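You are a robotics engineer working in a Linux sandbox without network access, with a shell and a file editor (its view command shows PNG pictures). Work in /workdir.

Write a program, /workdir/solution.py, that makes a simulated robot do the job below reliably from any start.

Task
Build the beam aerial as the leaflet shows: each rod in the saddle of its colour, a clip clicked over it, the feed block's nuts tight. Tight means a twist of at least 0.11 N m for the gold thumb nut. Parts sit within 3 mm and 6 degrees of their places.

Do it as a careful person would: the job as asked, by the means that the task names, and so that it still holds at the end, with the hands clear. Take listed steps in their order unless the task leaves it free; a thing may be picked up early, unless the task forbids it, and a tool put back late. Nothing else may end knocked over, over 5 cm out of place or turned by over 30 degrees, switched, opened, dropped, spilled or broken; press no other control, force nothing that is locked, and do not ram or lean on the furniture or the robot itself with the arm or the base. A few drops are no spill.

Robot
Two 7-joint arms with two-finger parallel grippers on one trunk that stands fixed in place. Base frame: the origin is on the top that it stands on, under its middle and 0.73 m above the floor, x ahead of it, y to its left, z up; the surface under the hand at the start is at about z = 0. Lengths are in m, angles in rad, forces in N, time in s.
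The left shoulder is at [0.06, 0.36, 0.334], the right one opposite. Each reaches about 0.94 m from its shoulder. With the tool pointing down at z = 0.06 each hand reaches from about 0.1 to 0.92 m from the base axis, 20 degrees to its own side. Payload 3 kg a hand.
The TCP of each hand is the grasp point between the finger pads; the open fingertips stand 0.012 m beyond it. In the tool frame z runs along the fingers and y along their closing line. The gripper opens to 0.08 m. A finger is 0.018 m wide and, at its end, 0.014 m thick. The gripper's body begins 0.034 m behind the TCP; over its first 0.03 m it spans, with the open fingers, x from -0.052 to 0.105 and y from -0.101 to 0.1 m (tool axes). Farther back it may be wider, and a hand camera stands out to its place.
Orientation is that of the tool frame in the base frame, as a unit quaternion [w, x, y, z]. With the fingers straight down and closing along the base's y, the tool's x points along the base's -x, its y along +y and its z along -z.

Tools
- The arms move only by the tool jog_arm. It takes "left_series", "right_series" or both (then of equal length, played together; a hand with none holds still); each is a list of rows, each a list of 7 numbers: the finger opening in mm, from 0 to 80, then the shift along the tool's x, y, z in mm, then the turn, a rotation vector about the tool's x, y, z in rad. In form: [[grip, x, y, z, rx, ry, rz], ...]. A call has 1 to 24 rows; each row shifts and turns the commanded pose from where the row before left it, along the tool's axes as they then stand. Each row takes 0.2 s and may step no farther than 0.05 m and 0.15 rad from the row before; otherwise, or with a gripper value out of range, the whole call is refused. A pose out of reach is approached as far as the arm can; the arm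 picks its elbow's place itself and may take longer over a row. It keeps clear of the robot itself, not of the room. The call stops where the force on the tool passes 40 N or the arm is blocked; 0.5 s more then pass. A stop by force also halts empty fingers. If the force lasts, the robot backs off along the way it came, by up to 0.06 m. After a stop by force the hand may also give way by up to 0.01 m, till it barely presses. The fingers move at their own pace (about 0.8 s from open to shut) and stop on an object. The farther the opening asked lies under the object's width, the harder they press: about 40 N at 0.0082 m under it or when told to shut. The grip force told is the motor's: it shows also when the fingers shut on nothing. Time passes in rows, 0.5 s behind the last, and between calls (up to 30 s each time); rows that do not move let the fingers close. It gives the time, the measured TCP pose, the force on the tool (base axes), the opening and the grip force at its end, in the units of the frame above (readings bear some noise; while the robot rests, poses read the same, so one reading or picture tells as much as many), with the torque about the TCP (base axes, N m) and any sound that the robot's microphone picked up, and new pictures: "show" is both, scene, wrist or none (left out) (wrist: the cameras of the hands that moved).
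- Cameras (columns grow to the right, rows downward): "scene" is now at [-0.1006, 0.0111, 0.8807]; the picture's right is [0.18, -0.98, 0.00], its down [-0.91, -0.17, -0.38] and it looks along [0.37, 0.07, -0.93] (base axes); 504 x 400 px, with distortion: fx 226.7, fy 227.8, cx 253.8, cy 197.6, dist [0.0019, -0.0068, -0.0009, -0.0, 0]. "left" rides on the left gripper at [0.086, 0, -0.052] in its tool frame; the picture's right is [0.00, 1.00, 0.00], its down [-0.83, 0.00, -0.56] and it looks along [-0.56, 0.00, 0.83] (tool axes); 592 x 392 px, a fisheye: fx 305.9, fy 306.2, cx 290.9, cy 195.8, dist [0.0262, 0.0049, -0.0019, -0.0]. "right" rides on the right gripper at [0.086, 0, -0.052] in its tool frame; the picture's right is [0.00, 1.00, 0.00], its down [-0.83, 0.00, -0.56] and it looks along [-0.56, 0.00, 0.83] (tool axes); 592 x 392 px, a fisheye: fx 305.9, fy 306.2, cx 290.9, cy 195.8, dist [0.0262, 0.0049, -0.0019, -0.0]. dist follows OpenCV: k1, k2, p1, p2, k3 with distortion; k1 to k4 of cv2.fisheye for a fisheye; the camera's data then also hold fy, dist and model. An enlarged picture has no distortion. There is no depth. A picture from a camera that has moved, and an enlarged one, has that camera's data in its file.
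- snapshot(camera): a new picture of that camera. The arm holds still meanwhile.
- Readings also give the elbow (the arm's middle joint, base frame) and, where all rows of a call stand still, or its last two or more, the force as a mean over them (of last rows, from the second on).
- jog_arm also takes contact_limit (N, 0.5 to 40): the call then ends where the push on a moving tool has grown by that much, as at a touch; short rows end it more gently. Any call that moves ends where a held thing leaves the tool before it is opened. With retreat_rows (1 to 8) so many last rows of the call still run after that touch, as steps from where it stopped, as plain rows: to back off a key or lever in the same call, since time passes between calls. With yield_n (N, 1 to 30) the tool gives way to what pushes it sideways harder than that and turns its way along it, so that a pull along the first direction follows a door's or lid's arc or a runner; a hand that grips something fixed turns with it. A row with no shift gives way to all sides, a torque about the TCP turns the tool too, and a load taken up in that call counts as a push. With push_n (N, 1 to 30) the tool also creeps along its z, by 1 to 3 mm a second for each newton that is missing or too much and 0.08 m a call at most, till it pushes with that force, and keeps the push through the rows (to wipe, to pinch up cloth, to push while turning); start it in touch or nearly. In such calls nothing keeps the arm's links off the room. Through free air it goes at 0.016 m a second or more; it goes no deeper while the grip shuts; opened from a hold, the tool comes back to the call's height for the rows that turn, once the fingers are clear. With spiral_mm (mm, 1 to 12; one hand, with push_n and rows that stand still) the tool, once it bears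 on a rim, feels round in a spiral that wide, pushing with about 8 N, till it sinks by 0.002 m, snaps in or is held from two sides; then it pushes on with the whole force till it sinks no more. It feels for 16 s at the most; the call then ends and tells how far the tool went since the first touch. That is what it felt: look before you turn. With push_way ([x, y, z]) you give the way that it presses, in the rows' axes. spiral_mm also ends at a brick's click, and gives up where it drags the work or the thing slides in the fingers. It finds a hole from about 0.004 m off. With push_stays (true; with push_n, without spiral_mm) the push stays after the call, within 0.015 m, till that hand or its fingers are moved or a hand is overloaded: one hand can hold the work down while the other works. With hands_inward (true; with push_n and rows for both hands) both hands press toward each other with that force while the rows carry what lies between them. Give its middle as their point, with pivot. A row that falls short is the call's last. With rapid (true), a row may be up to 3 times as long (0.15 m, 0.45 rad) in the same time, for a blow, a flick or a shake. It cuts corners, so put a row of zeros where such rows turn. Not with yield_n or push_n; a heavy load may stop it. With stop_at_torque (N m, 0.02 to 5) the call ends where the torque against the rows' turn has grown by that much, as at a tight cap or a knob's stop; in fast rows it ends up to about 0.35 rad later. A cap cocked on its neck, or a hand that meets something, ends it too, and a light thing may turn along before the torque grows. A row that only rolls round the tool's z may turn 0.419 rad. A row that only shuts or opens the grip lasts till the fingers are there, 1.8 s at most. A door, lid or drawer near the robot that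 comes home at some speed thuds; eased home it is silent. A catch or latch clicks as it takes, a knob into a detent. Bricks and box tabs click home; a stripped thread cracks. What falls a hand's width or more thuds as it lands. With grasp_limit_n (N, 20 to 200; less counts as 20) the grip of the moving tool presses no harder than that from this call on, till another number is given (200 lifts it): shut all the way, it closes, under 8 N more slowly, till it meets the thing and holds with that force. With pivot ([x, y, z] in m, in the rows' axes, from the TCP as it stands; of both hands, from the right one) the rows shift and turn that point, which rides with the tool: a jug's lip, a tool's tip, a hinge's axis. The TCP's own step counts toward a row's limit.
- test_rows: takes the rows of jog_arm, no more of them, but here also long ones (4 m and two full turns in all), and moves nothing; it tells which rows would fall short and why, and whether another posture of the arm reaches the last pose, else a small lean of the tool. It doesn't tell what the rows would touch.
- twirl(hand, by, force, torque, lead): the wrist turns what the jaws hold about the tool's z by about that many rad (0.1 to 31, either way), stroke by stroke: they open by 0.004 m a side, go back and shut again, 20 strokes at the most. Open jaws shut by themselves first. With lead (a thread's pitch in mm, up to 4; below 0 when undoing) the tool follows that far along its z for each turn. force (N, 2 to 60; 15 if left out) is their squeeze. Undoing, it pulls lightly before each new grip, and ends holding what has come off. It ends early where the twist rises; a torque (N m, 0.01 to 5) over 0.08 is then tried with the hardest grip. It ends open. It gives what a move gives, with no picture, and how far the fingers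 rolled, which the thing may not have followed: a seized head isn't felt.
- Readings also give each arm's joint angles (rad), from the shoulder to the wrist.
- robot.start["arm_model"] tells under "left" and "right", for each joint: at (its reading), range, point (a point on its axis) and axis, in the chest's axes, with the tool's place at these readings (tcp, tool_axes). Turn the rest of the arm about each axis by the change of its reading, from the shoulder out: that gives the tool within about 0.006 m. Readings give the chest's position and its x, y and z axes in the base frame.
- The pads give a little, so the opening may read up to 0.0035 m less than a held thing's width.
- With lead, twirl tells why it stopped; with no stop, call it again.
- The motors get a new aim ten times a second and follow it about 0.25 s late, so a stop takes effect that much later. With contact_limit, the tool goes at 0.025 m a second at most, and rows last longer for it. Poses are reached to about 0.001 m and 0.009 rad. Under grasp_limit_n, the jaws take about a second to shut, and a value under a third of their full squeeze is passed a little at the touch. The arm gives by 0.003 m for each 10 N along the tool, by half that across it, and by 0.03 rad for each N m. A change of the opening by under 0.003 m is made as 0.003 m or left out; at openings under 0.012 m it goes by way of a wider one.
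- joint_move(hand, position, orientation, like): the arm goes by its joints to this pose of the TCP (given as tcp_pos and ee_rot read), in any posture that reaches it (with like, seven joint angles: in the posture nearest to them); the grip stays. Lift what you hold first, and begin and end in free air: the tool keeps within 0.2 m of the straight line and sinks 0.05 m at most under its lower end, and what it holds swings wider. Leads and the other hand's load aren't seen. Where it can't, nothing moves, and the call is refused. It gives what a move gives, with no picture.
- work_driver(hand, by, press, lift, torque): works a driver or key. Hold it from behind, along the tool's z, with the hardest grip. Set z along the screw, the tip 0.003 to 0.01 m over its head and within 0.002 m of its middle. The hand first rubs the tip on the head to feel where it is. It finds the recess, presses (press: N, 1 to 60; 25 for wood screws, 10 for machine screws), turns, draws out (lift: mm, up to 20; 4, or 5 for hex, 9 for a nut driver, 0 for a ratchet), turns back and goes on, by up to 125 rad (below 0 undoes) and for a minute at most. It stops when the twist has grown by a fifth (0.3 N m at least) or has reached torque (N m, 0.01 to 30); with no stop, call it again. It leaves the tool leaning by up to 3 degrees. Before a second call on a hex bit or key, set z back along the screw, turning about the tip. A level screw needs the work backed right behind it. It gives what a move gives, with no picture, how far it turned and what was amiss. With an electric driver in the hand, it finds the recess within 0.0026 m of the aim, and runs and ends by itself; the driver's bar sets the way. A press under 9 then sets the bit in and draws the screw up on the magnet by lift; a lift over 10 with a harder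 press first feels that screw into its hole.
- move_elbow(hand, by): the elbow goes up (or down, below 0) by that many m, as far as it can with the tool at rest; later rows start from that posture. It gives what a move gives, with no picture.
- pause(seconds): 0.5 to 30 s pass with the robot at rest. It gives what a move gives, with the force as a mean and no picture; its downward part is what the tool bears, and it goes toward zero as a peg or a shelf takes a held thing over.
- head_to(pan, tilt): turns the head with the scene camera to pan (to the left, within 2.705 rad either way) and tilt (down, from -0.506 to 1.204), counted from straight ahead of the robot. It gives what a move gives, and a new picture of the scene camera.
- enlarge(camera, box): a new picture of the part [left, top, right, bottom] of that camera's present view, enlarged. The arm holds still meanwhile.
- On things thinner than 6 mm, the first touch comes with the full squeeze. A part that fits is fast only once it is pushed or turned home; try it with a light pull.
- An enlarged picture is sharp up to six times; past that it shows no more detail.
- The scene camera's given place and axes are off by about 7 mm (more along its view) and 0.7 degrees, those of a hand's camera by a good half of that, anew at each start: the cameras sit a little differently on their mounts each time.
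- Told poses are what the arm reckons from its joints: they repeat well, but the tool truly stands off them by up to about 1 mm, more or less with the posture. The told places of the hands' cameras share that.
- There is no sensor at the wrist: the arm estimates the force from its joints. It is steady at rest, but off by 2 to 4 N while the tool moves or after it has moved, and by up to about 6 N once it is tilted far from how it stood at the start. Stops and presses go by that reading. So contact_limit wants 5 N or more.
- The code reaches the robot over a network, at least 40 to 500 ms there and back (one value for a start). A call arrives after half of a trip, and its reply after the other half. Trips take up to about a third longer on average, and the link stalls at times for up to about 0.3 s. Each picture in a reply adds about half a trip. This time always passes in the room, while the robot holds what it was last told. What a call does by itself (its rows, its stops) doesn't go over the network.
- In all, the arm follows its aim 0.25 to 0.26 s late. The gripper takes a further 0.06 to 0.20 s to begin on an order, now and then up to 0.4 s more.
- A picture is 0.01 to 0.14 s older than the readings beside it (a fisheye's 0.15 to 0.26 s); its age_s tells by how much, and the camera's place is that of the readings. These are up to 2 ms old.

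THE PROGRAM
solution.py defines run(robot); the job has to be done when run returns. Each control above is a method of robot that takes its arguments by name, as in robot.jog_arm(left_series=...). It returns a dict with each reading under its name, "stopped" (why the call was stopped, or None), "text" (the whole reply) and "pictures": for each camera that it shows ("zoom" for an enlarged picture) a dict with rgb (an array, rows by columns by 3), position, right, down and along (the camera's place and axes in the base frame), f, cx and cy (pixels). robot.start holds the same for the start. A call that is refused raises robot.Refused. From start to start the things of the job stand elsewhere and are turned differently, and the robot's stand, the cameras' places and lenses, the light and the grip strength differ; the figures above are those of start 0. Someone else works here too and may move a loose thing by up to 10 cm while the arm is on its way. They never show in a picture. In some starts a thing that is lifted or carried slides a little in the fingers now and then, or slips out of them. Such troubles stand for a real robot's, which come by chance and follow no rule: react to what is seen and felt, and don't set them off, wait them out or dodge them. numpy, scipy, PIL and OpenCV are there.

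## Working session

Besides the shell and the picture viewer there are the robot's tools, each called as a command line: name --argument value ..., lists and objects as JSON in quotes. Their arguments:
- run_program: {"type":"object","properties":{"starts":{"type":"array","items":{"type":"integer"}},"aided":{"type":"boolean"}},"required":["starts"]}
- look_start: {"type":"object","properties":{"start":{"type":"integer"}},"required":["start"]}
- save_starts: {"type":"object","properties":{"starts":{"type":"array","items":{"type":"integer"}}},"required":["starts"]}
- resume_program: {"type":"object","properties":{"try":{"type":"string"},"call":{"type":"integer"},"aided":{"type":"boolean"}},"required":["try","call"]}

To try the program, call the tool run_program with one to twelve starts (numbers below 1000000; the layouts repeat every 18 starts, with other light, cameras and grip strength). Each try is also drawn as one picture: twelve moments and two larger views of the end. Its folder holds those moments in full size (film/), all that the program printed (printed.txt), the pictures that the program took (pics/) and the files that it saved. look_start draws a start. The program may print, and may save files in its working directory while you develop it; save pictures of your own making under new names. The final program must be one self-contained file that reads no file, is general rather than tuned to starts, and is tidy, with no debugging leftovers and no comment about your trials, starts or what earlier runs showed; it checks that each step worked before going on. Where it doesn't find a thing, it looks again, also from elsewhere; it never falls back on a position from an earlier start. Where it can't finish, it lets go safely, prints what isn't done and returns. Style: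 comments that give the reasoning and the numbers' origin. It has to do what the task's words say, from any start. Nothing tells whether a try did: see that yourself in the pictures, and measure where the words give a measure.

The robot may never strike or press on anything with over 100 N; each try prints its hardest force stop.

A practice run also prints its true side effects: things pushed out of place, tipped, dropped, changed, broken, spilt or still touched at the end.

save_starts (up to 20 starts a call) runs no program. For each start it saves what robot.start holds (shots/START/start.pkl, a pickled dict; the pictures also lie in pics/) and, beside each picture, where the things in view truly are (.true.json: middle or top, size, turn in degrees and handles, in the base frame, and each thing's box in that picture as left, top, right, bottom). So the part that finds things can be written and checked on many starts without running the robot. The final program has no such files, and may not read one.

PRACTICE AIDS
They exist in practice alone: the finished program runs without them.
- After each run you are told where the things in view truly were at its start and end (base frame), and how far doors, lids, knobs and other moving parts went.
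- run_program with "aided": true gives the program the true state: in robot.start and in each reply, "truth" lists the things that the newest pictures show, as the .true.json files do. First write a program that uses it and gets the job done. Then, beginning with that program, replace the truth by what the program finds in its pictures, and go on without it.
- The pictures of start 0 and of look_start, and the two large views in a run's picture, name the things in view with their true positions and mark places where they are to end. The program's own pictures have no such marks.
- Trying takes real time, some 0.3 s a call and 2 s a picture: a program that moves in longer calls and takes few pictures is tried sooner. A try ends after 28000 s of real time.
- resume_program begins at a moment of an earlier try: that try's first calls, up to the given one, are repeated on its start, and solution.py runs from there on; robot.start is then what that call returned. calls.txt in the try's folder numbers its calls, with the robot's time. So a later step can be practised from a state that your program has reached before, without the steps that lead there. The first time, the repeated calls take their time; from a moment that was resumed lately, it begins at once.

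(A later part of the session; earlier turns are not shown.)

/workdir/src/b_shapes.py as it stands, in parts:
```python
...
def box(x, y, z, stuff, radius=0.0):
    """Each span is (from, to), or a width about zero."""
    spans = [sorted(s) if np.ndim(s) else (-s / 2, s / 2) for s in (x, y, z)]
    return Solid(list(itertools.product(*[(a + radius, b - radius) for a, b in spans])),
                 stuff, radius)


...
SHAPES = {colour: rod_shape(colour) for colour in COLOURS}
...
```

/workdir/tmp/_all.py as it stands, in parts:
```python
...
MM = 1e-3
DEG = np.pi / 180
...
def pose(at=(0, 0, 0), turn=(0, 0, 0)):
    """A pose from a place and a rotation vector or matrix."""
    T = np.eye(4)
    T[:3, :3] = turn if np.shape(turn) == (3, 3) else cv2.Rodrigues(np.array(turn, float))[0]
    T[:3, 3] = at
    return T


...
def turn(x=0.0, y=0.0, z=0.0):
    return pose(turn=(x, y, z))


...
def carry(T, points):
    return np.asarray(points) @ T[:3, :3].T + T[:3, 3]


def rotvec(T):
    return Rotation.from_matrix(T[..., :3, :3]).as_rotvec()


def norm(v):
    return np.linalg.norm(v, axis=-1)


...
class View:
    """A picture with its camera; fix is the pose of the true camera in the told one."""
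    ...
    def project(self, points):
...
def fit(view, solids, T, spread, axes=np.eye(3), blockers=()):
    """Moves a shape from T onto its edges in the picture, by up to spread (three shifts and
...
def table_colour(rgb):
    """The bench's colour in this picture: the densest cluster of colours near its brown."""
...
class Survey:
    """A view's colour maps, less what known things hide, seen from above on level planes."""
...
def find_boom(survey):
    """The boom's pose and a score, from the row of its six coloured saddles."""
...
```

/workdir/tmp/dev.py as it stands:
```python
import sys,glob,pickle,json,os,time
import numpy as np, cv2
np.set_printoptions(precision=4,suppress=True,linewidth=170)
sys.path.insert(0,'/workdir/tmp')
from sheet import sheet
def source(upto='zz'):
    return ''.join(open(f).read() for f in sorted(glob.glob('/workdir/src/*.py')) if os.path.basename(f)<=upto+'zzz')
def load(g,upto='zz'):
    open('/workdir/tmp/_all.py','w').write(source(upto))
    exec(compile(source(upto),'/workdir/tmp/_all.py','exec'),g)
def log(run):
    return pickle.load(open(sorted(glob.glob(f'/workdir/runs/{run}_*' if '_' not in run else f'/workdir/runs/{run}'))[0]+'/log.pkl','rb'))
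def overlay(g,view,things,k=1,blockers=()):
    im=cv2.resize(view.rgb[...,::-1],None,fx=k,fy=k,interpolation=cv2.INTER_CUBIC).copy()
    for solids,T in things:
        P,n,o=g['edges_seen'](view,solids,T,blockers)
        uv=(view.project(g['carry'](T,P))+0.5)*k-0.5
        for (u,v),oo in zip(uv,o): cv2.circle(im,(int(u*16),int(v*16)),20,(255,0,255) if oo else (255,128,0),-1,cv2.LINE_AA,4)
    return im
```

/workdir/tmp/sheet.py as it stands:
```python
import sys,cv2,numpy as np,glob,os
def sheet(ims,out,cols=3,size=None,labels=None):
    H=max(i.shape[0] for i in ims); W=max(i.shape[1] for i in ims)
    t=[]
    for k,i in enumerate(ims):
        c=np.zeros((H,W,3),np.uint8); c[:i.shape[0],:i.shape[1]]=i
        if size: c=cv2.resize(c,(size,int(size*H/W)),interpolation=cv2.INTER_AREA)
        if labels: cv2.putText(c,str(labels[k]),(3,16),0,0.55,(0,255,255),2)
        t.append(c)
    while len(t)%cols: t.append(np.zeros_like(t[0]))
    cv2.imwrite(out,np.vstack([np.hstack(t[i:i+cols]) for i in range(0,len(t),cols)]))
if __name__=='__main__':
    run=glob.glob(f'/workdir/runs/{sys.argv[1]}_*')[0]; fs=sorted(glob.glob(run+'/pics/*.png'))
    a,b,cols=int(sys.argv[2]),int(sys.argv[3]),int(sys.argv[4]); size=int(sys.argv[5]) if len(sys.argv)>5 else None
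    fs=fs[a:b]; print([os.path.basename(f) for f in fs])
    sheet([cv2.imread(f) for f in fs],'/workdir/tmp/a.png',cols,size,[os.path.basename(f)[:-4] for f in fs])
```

View /workdir/tmp/m0.png

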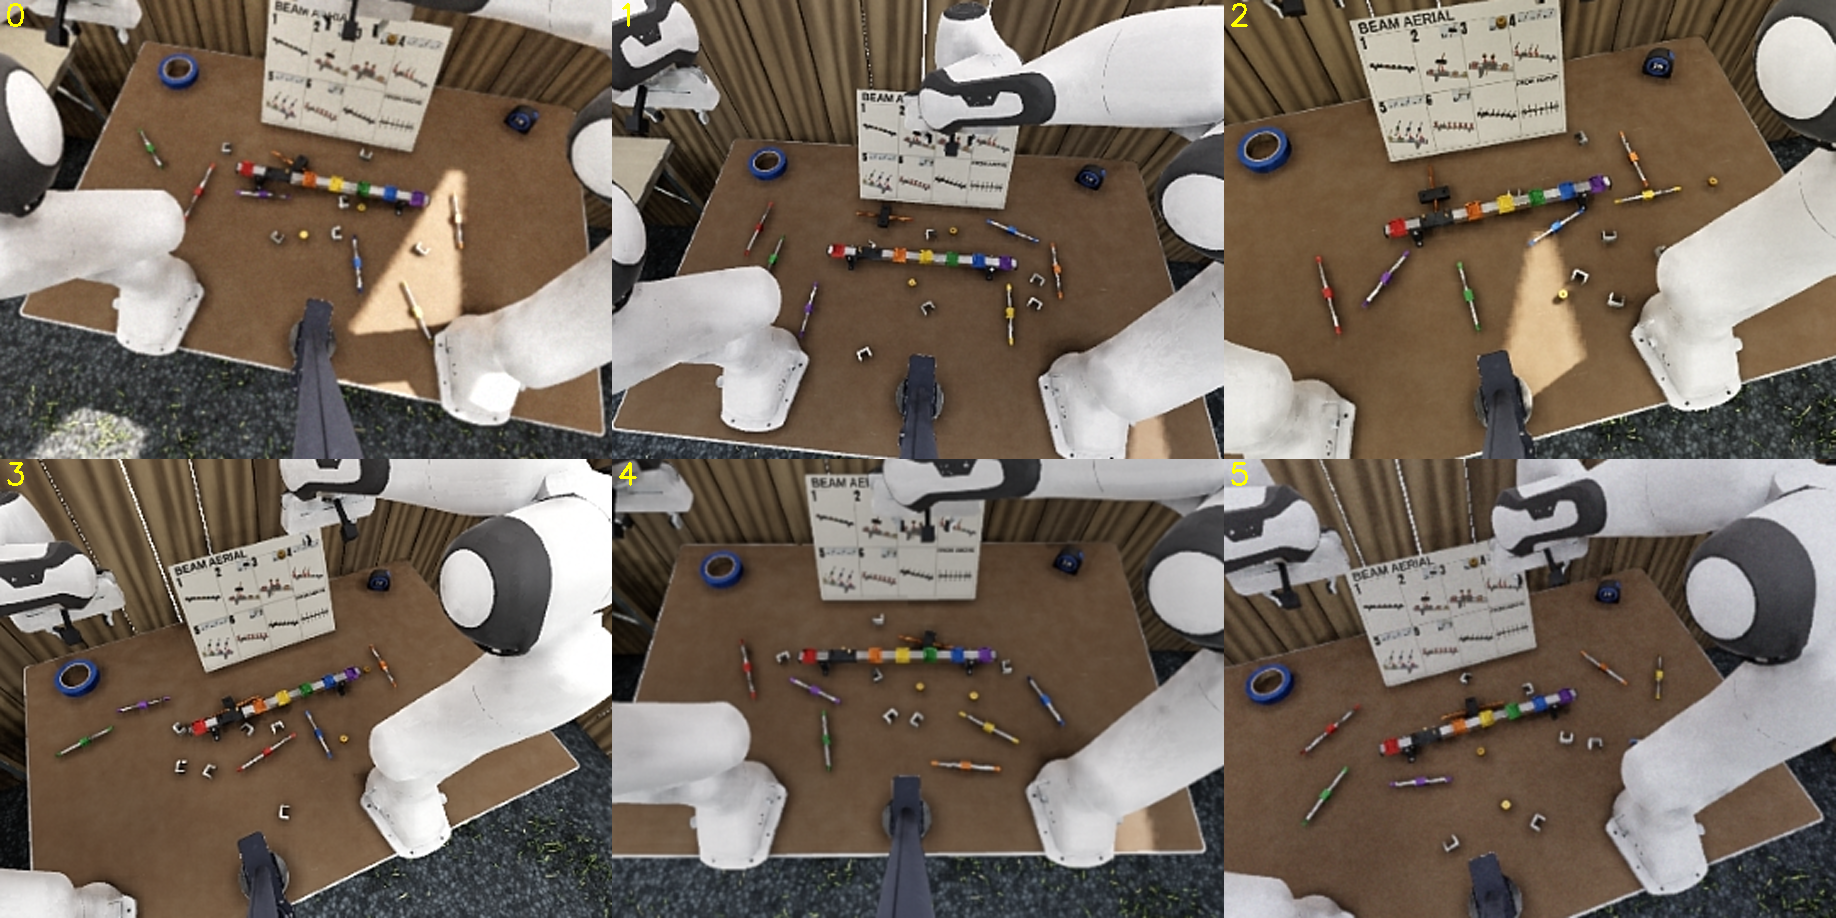

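```bash
cd /workdir && ls runs runs/010* runs/012* | head -60; ls shots/0 shots/0/pics; python3 - <<'E'
import pickle,numpy as np
s=pickle.load(open('shots/0/start.pkl','rb'))
for k,v in s.items():
    if k=='pictures':
        for c,p in v.items(): print(c,{a:(b if a!='rgb' else b.shape) for a,b in p.items()})
    elif k=='text': pass
    else: print(k,v)
E
cat shots/0/pics/*scene*.true.json | head -c 1500
```

```text
runs:
002_start1
003_start0
004_start0
005_start0
006_start0
007_start0
008_start0
009_start0
010_start0
012_start0
012_start18
012_start36
012_start54

runs/010_start0:
calls.txt
film
film.png
log.pkl
pics
printed.txt
solution.py

runs/012_start0:
calls.txt
film
film.png
log.pkl
pics
printed.txt
solution.py

runs/012_start18:
calls.txt
film
film.png
log.pkl
pics
printed.txt
solution.py

runs/012_start36:
calls.txt
film
film.png
log.pkl
pics
printed.txt
solution.py

runs/012_start54:
calls.txt
film
film.png
log.pkl
pics
printed.txt
solution.py
shots/0:
pics
start.pkl

shots/0/pics:
000_left.json
000_left.png
000_left.true.json
000_right.json
000_right.png
000_right.true.json
000_scene.json
000_scene.png
000_scene.true.json
stopped None
t 0.0
left_tcp_pos [0.4393, 0.5081, 0.3515]
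left_ee_rot [0.0, 0.0, 1.0, 0.0]
left_force [0.0, 0.0, 0.0]
left_moment [0.0, 0.0, 0.0]
left_gripper_width 0.0801
left_gripper_force 0.0
left_joint angles [-0.379, -0.445, 0.007, 2.475, 0.003, 1.112, -0.374]
left_elbow [0.003, 0.3369, 0.655]
right_tcp_pos [0.5366, 0.0359, 0.3622]
right_ee_rot [0.0, 0.0, 1.0, 0.001]
right_force [0.0, 0.0, 0.0]
right_moment [0.0, 0.0, 0.0]
right_gripper_width 0.0801
right_gripper_force 0.1
right_joint angles [0.616, 0.199, 0.084, 1.733, -0.017, 1.21, 0.703]
right_elbow [0.1731, -0.272, 0.6281]
chest position [0.0001, -0.0, 0.3339]
chest axes [[1.0, 0.0004, 0.0], [-0.0004, 1.0, 0.0], [0.0, 0.0, 1.0]]
head pan, tilt [0.185, 1.182]
scene {'position': array([-0.1006,  0.0111,  0.8807]), 'right': array([ 0.1835, -0.983 ,  0.    ]), 'down': array([-0.9094, -0.1698, -0.3797]), 'along': array([ 0.3732,  0.0697, -0.9251]), 'f': 226.7, 'cx': 253.8, 'cy': 197.6, 'fy': 227.8, 'dist': array([ 0.0019, -0.0068, -0.0009, -0.    ,  0.    ]), 'model': 'radial', 'age_s': 0.026, 'rgb': (400, 504, 3)}
right {'position': array([0.4508, 0.0351, 0.4142]), 'right': array([-1.3e-03,  1.0e+00,  8.0e-04]), 'down': array([8.268e-01, 6.000e-04, 5.626e-01]), 'along': array([ 0.5626,  0.0014, -0.8268]), 'f': 305.9, 'cx': 290.9, 'cy': 195.8, 'fy': 306.2, 'dist': array([ 0.0262,  0.0049, -0.0019, -0.    ]), 'model': 'fisheye', 'age_s': 0.216, 'rgb': (392, 592, 3)}
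left {'position': array([0.3526, 0.5068, 0.4018]), 'right': array([-1.2e-03,  1.0e+00, -2.0e-04]), 'down': array([0.8268, 0.0011, 0.5625]), 'along': array([ 5.625e-01,  5.000e-04, -8.268e-01]), 'f': 305.9, 'cx': 290.9, 'cy': 195.8, 'fy': 306.2, 'dist': array([ 0.0262,  0.0049, -0.0019, -0.    ]), 'model': 'fisheye', 'age_s': 0.211, 'rgb': (392, 592, 3)}
arm_model {'left': {'at': [-0.37856, -0.44419, 0.00611, 2.47418, 0.00297, 1.11143, -0.3742], 'range': [[-2.86234, 2.86234], [-1.72788, 1.72788], [-2.86234, 2.86234], [0.10472, 3.03687], [-2.86234, 2.86234], [-0.57596, 3.12414], [-3.64774, 2.07694]], 'point': [[0.06, 0.36, 0.0], [0.06, 0.36, 0.0], [-0.0662, 0.3098, 0.2854], [0.0032, 0.3369, 0.3208], [0.3577, 0.4758, 0.2246], [0.3577, 0.4758, 0.2246], [0.4396, 0.508, 0.1176]], 'axis': [[0.0, 0.0, -1.0], [-0.3696, 0.9292, 0.0], [0.3993, 0.1588, -0.9029], [-0.3644, 0.9313, 0.0027], [-0.8343, -0.3277, 0.4433], [-0.3656, 0.9308, -0.0001], [-0.0001, 0.0, 1.0]], 'slides': [False, False, False, False, False, False, False], 'tcp': [0.4397, 0.508, 0.0176], 'tool_axes': [[-1.0, -0.0001, -0.0001], [-0.0001, 1.0, 0.0], [0.0001, 0.0, -1.0]]}, 'right': {'at': [0.6168, 0.19879, 0.08308, 1.73398, -0.01658, 1.20882, 0.70389], 'range': [[-2.86234, 2.86234], [-1.72788, 1.72788], [-2.86234, 2.86234], [0.10472, 3.03687], [-2.86234, 2.86234], [-0.57596, 3.12414], [-3.64774, 2.07694]], 'point': [[0.06, -0.36, 0.0], [0.06, -0.36, 0.0], [0.1109, -0.3239, 0.3098], [0.1727, -0.2717, 0.2936], [0.4695, -0.0213, 0.235], [0.4695, -0.0213, 0.235], [0.5366, 0.0358, 0.1281]], 'axis': [[0.0, 0.0, 1.0], [-0.5784, 0.8157, 0.0], [0.1611, 0.1142, 0.9803], [-0.6428, 0.7658, 0.0164], [0.7128, 0.6059, -0.3534], [-0.6474, 0.7621, 0.0008], [0.0001, 0.0012, -1.0]], 'slides': [False, False, False, False, False, False,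 False], 'tcp': [0.5366, 0.0359, 0.0281], 'tool_axes': [[-1.0, -0.0003, -0.0001], [-0.0003, 1.0, 0.0012], [0.0001, 0.0012, -1.0]]}}
{"time_s": 0.0, "things": [{"name": "red aerial rod", "centre": [0.312, 0.351, 0.007], "size": [0.014, 0.174, 0.014], "yaw": 81.0, "tilt": 0, "foot_top_z": [0.0, 0.014], "box": [188, 156, 206, 190]}, {"name": "orange aerial rod", "centre": [0.364, -0.305, 0.007], "size": [0.014, 0.153, 0.014], "yaw": -81.0, "tilt": 0, "foot_top_z": [0.0, 0.014], "box": [346, 173, 352, 206]}, {"name": "yellow aerial rod", "centre": [0.112, -0.225, 0.007], "size": [0.014, 0.15, 0.014], "yaw": 120.0, "tilt": 0, "foot_top_z": [0.0, 0.014], "box": [317, 225, 335, 263]}, {"name": "green aerial rod", "centre": [0.412, 0.516, 0.007], "size": [0.014, 0.147, 0.014], "yaw": -46.0, "tilt": 0, "foot_top_z": [0.0, 0.014], "box": [161, 135, 176, 159]}, {"name": "blue aerial rod", "centre": [0.201, -0.074, 0.007], "size": [0.014, 0.144, 0.014], "yaw": 104.0, "tilt": 0, "foot_top_z": [0.0, 0.014], "box": [288, 198, 293, 233]}, {"name": "purple aerial rod", "centre": [0.336, 0.187, 0.007], "size": [0.014, 0.14, 0.014], "yaw": -174.0, "tilt": 0, "foot_top_z": [0.0, 0.014], "box": [219, 172, 251, 177]}, {"name": "black feed block", "centre": [0.436, 0.117, 0.007], "size": [0.068, 0.164, 0.014], "yaw": -23.0, "tilt": 0, "foot_top_z": [0.0, 0.014], "box": [240, 149, 261, 162]}, {"name": "white saddle clip", "centre": [0.452, 0.314, 0.008], "size": [0.027, 0.016, 0.02], "yaw": -174.0, "tilt": 90, "foot_top_z": [0.0, 0.016], "box": [211, 144, 216, 151]}, {"name": "white saddle clip", "centre": [0.355, -0.019, 0.008]
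```

```bash
cd /workdir && cat > tmp/layouts.py <<'E'
import sys; sys.path.insert(0,'/workdir/tmp')
from dev import *
import re
load(globals(),'e')
def truth_things(n):
    best={}
    out=[]
    for s in [k for k in os.listdir('/workdir/shots') if int(k)%18==n]:
        for f in glob.glob(f'/workdir/shots/{s}/pics/*.true.json'):
            for t in json.load(open(f))['things']:
                if not any(o['name']==t['name'] and norm(np.array(o['centre'])-t['centre'])<0.004 for o in out): out.append(t)
    return out
if __name__=='__main__':
    names=set()
    for n in range(18):
        th=truth_things(n)
        names|={t['name'] for t in th}
        print(n,len(th),[ (t['name'],t['centre'],t['size'],t['yaw']) for t in th if not any(k in t['name'] for k in ('rod','clip','nut','block'))])
    print(names)
E
python3 tmp/layouts.py | cut -c1-420; cat runs/012_start0/printed.txt | tail -40 | cut -c1-300
```

```text
0 16 [('aerial leaflet', [0.648, 0.03, 0.133], [0.42, 0.193, 0.265], -92.0)]
1 17 [('aerial leaflet', [0.623, 0.003, 0.133], [0.42, 0.193, 0.265], -91.0), ('masking tape', [0.63, 0.52, 0.013], [0.112, 0.112, 0.025], -90.0)]
2 16 [('aerial leaflet', [0.667, -0.076, 0.133], [0.42, 0.193, 0.265], -92.0)]
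3 17 [('masking tape', [0.68, 0.32, 0.013], [0.112, 0.112, 0.025], -90.0), ('aerial leaflet', [0.667, -0.231, 0.133], [0.42, 0.193, 0.265], -89.0)]
4 16 [('aerial leaflet', [0.677, 0.02, 0.133], [0.42, 0.193, 0.265], -90.0)]
5 18 [('aerial leaflet', [0.677, -0.08, 0.133], [0.42, 0.193, 0.265], -90.0), ('masking tape', [0.68, 0.42, 0.013], [0.112, 0.112, 0.025], -90.0), ('tape measure', [0.69, -0.56, 0.033], [0.072, 0.032, 0.067], -120.0)]
6 16 [('aerial leaflet', [0.586, -0.04, 0.133], [0.42, 0.193, 0.265], -87.0)]
7 16 [('aerial leaflet', [0.563, 0.077, 0.133], [0.42, 0.193, 0.265], -40.0)]
8 16 [('aerial leaflet', [0.677, -0.13, 0.133], [0.42, 0.193, 0.265], -90.0)]
9 16 [('aerial leaflet', [0.667, -0.022, 0.133], [0.42, 0.193, 0.265], -90.0)]
10 16 [('aerial leaflet', [0.677, -0.03, 0.133], [0.42, 0.193, 0.265], -90.0)]
11 16 [('aerial leaflet', [0.678, -0.197, 0.133], [0.42, 0.193, 0.265], -90.0), ('masking tape', [0.68, 0.32, 0.013], [0.112, 0.112, 0.025], -90.0)]
12 16 [('aerial leaflet', [0.616, 0.008, 0.133], [0.42, 0.193, 0.265], -91.0), ('masking tape', [0.63, 0.47, 0.013], [0.112, 0.112, 0.025], -90.0)]
13 16 [('aerial leaflet', [0.563, -0.111, 0.133], [0.42, 0.193, 0.265], -135.0)]
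14 16 [('aerial leaflet', [0.646, -0.056, 0.133], [0.42, 0.193, 0.265], -92.0)]
15 16 [('aerial leaflet', [0.677, -0.18, 0.133], [0.42, 0.193, 0.265], -90.0)]
16 17 [('aerial leaflet', [0.627, -0.08, 0.133], [0.42, 0.193, 0.265], -90.0), ('tape measure', [0.64, -0.56, 0.033], [0.072, 0.032, 0.067], -120.0)]
17 16 [('aerial leaflet', [0.677, -0.08, 0.133], [0.42, 0.193, 0.265], -90.0)]
{'tape measure', 'masking tape', 'yellow aerial rod', 'blue aerial rod', 'aerial leaflet', 'green aerial rod', 'white saddle clip', 'orange aerial rod', 'black feed block', 'red aerial rod', 'gold thumb nut', 'purple aerial rod'}
free left t 1.3 [400.1 419.9 419.7] err [ 0.1 -0.1 -0.3] [ 0.2 -0.2  0.1] F [-0.4, 0.0, -1.7] M [0.11, 0.06, -0.28] w 0.0801 0.1 []
free right t 3.6 [360.4 -20.3 299.7] err [ 0.4 -0.3 -0.3] [ 0.1 -0.1 -0. ] F [0.7, 1.9, 0.3] M [-0.21, 0.21, 0.08] w 0.0304 0.0 []
free left t 6.9 [359.4 299.6 330.9] err [-0.6 -0.4  0.9] [ 0.2  0.1 -0.2] F [0.5, -0.3, 1.2] M [0.19, 0.19, -0.08] w 0.0801 0.1 []
free left t 8.7 [360.3 299.8 249.3] err [ 0.3 -0.2 -0.7] [-0.2  0.1  0.3] F [-0.6, -0.4, 0.8] M [0.29, -0.02, 0.18] w 0.0801 0.0 []
free right t 10.2 [360.4 -20.1 170.3] err [ 0.4 -0.1  0.3] [-0.   0.1  0. ] F [0.7, -1.5, 3.4] M [0.12, 0.19, 0.02] w 0.0304 0.0 []
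free right t 14.2 [359.6 -19.7 169.7] err [-0.4  0.3 -0.3] [-0.2  0.2  0.3] F [1.0, -0.8, 0.4] M [-0.09, 0.05, 0.11] w 0.0304 0.0 []
free right t 23.4 [360.2 -20.4 169.9] err [ 0.2 -0.4 -0.1] [-0.1 -0.2 -0.4] F [0.9, 1.6, 0.1] M [-0.27, 0.22, 0.02] w 0.0304 0.0 []
```

```bash
cd /workdir && cat > tmp/mk_layouts.py <<'E'
import sys; sys.path.insert(0,'/workdir/tmp')
from dev import *
from layouts import truth_things
load(globals(),'e')
def truefix(s):
    st=pickle.load(open(f'shots/{s}/start.pkl','rb'))
    th=[t for t in json.load(open(f'shots/{s}/pics/000_scene.true.json'))['things'] if any(k in t['name'] for k in('clip','nut','rod'))]
    P=np.array([t['centre'] for t in th]); uv=np.array([[(t['box'][0]+t['box'][2])/2-0.5,(t['box'][1]+t['box'][3])/2-0.5] for t in th])
    def res(x):
        v=View(st['pictures']['scene'],pose(x[:3]*0.007,x[3:]*0.007))
        return np.r_[(v.project(P)-uv).ravel()/0.4,x]
    x=least_squares(res,np.zeros(6),loss='soft_l1').x
    return st,pose(x[:3]*0.007,x[3:]*0.007)
L={}
for n in range(18):
    bs=[]
    for s in [k for k in os.listdir('shots') if int(k)%18==n]:
        st,fix=truefix(s)
        v=View(st['pictures']['scene'],fix)
        sc,B=find_boom(Survey(v,table_colour(v.rgb),[]))
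        B,q=fit(v,SHAPES['boom'],B,[6*MM,6*MM,0,0,0,1.5*DEG])
        bs.append([*B[:2,3],rotvec(B)[2]])
    b=np.mean(bs,0); print(n,np.array(bs).round(4).tolist())
    parts=[];other=[]
    for t in truth_things(n):
        nm=t['name']; yaw=t['yaw']*DEG
        if 'rod' in nm: parts.append((nm.split()[0],pose(t['centre'],(0,0,yaw))))
        elif 'block' in nm: parts.append(('block',pose(t['centre'],(0,0,yaw))))
        elif 'nut' in nm: parts.append(('nut',pose(t['centre'][:2]+[0.0065],(0,0,yaw))))
        elif 'clip' in nm: parts.append(('clip',pose(t['centre'],(0,0,yaw+np.pi))@turn(x=-np.pi/2)))
        elif 'leaflet' in nm: leaf=pose(t['centre'][:2]+[0],(0,0,yaw))
    L[n]=dict(boom=pose((b[0],b[1],0),(0,0,b[2])),parts=parts,leaflet=leaf)
    print('   ',len(parts),sorted(k for k,_ in parts if 0))
pickle.dump(L,open('tmp/layouts.pkl','wb'))
E
python3 tmp/mk_layouts.py
cat > tmp/draw.py <<'E'
import sys; sys.path.insert(0,'/workdir/tmp')
from dev import *
load(globals(),'e')
COL=dict(red=(0,0,220),orange=(0,130,255),yellow=(0,220,220),green=(0,170,0),blue=(255,80,0),purple=(180,0,160),pale=(200,200,200),black=(30,30,30),gold=(0,170,200),hole=(255,255,255))
def draw(L,k=520,title=''):
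    W,H=int(1.25*k),int(0.82*k)
    im=np.full((H,W,3),(80,105,140),np.uint8)
    yc=L['boom'][1,3]*0.5
    px=lambda P:np.column_stack([(yc-P[:,1])*k+W/2,(0.76-P[:,0])*k])
    def poly(P,c): cv2.fillConvexPoly(im,cv2.convexHull((px(P)*16).astype(np.int32)),c,cv2.LINE_AA,4)
    poly(carry(L['leaflet'],box(420,193,10,'pale').corners),(220,230,230))
    for kind,T in L['parts']+[('boom',L['boom'])]:
        for s in sorted(SHAPES[kind],key=lambda s:carry(T,s.corners)[:,2].max()): poly(carry(T,s.hull),COL[s.stuff])
    for c,r in (((0.06,0.36),0.08),((0.06,-0.36),0.08),((0,0),0.05)):
        u=px(np.array([[*c,0]]))[0]; cv2.circle(im,(int(u[0]),int(u[1])),int(r*k),(255,255,255),-1)
        if r>0.06: cv2.circle(im,(int(u[0]),int(u[1])),int(0.29*k),(255,255,255),1)
    cv2.putText(im,title,(5,25),0,0.8,(0,255,255),2)
    return im,px
if __name__=='__main__':
    L=pickle.load(open('tmp/layouts.pkl','rb'))
    for j,nm in enumerate(('a','b')):
        ims=[draw(L[n],title=f'{n} ({len(L[n]["parts"])})')[0] for n in range(9*j,9*j+9)]
        cv2.imwrite(f'tmp/{nm}.png',np.vstack([np.hstack(ims[i:i+3]) for i in (0,3,6)]))
E
python3 tmp/draw.py
```

```text
Traceback (most recent call last):
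  File "/workdir/tmp/mk_layouts.py", line 18, in <module>
    st,fix=truefix(s)
           ~~~~~~~^^^
  File "/workdir/tmp/mk_layouts.py", line 8, in truefix
    P=np.array([t['centre'] for t in th]); uv=np.array([[(t['box'][0]+t['box'][2])/2-0.5,(t['box'][1]+t['box'][3])/2-0.5] for t in th])
                                                          ~^^^^^^^
KeyError: 'box'
Traceback (most recent call last):
  File "/workdir/tmp/draw.py", line 20, in <module>
    L=pickle.load(open('tmp/layouts.pkl','rb'))
                  ~~~~^^^^^^^^^^^^^^^^^^^^^^^^
FileNotFoundError: [Errno 2] No such file or directory: 'tmp/layouts.pkl'
```

View /workdir/tmp/a.png

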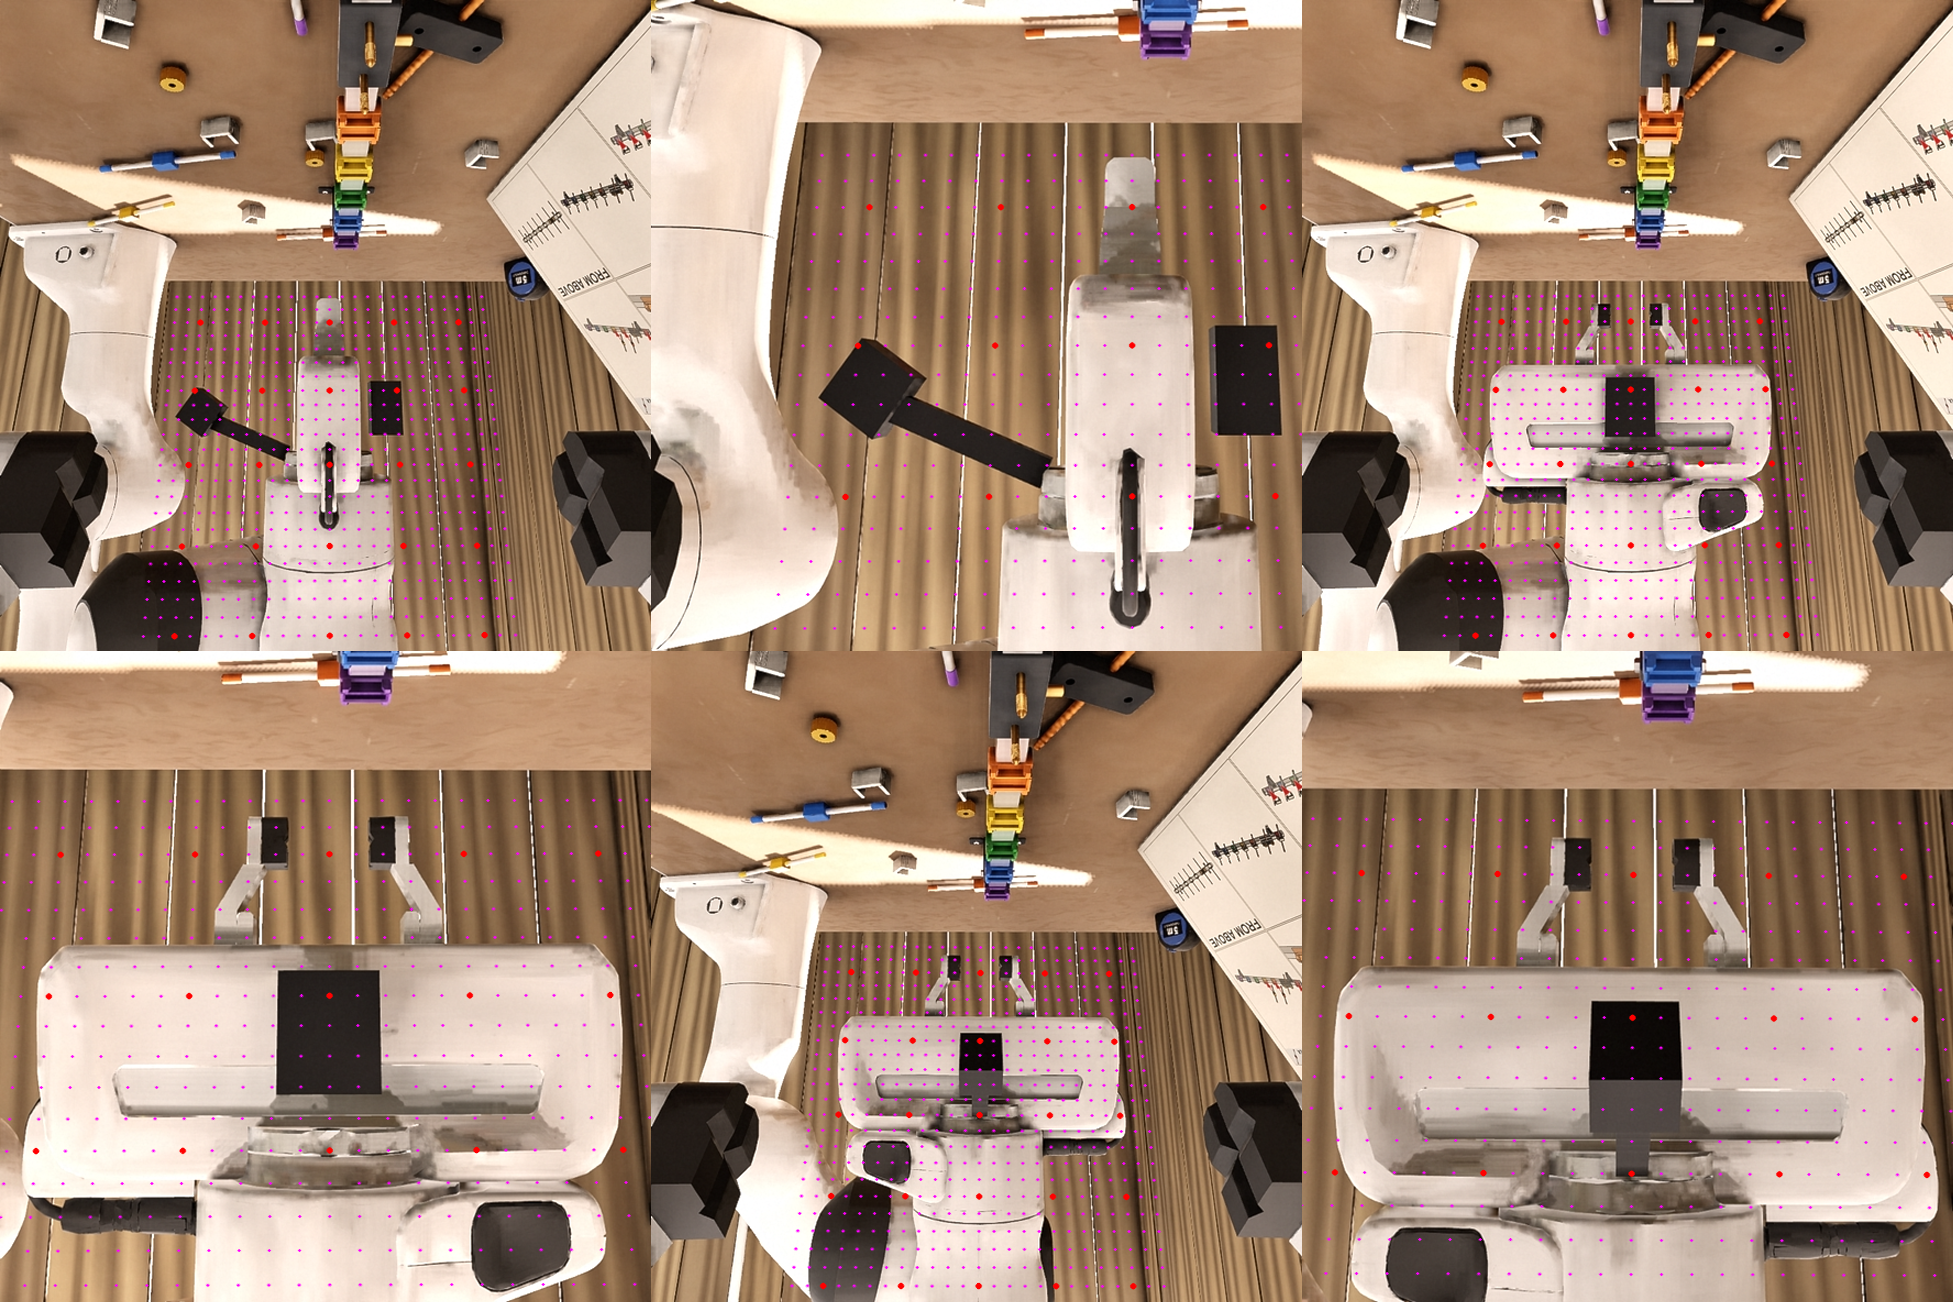

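View /workdir/tmp/b.png

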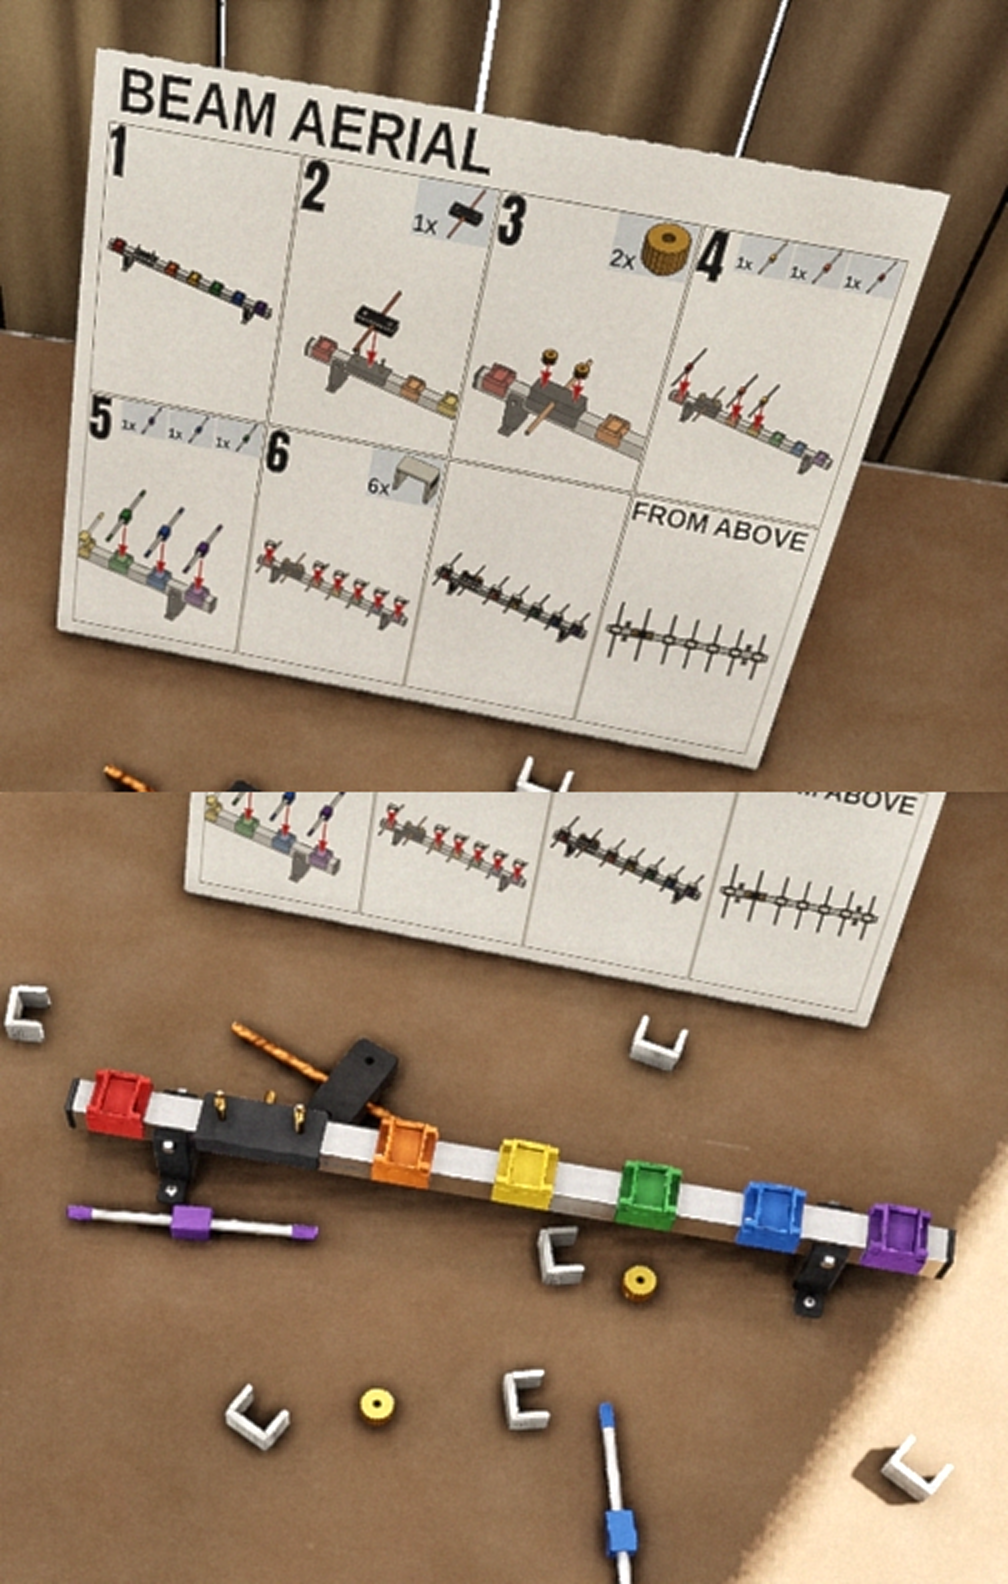

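```bash
cd /workdir && sed -i "s/if any(k in t\['name'\] for k in('clip','nut','rod'))\]/if 'box' in t and any(k in t['name'] for k in('clip','nut','rod'))]/" tmp/mk_layouts.py && python3 tmp/mk_layouts.py | grep -v '^  ' && python3 tmp/draw.py && echo ok
```

```text
0 [[0.3791, 0.0093, -1.5709], [0.3768, 0.008, -1.5705]]
1 [[0.3265, 0.0081, -1.5695], [0.329, 0.0087, -1.5687]]
2 [[0.3803, -0.0915, -1.5933], [0.3797, -0.0929, -1.5718]]
3 [[0.3803, -0.1918, -1.5694], [0.3787, -0.1917, -1.5539]]
4 [[0.3806, 0.0077, -1.5884], [0.3774, 0.0081, -1.571]]
5 [[0.3784, -0.0907, -1.5867], [0.3805, -0.0936, -1.5688]]
6 [[0.3292, -0.0423, -1.569], [0.3295, -0.0425, -1.5712], [0.3284, -0.0423, -1.5878]]
7 [[0.4031, -0.1495, -0.7847], [0.4031, -0.1496, -0.7885]]
8 [[0.3797, -0.142, -1.5875]]
9 [[0.379, 0.0081, -1.5719]]
10 [[0.3766, -0.042, -1.5718]]
11 [[0.3794, -0.1921, -1.5698]]
12 [[0.3281, -0.0414, -1.5703]]
13 [[0.3448, 0.0892, -2.356], [0.3431, 0.0898, -2.3544]]
14 [[0.3786, -0.0927, -1.572]]
15 [[0.3788, -0.1925, -1.5708]]
16 [[0.3262, -0.0909, -1.5693], [0.3269, -0.0921, -1.571]]
17 [[0.377, -0.0918, -1.5722], [0.3772, -0.0909, -1.5721]]
ok
```

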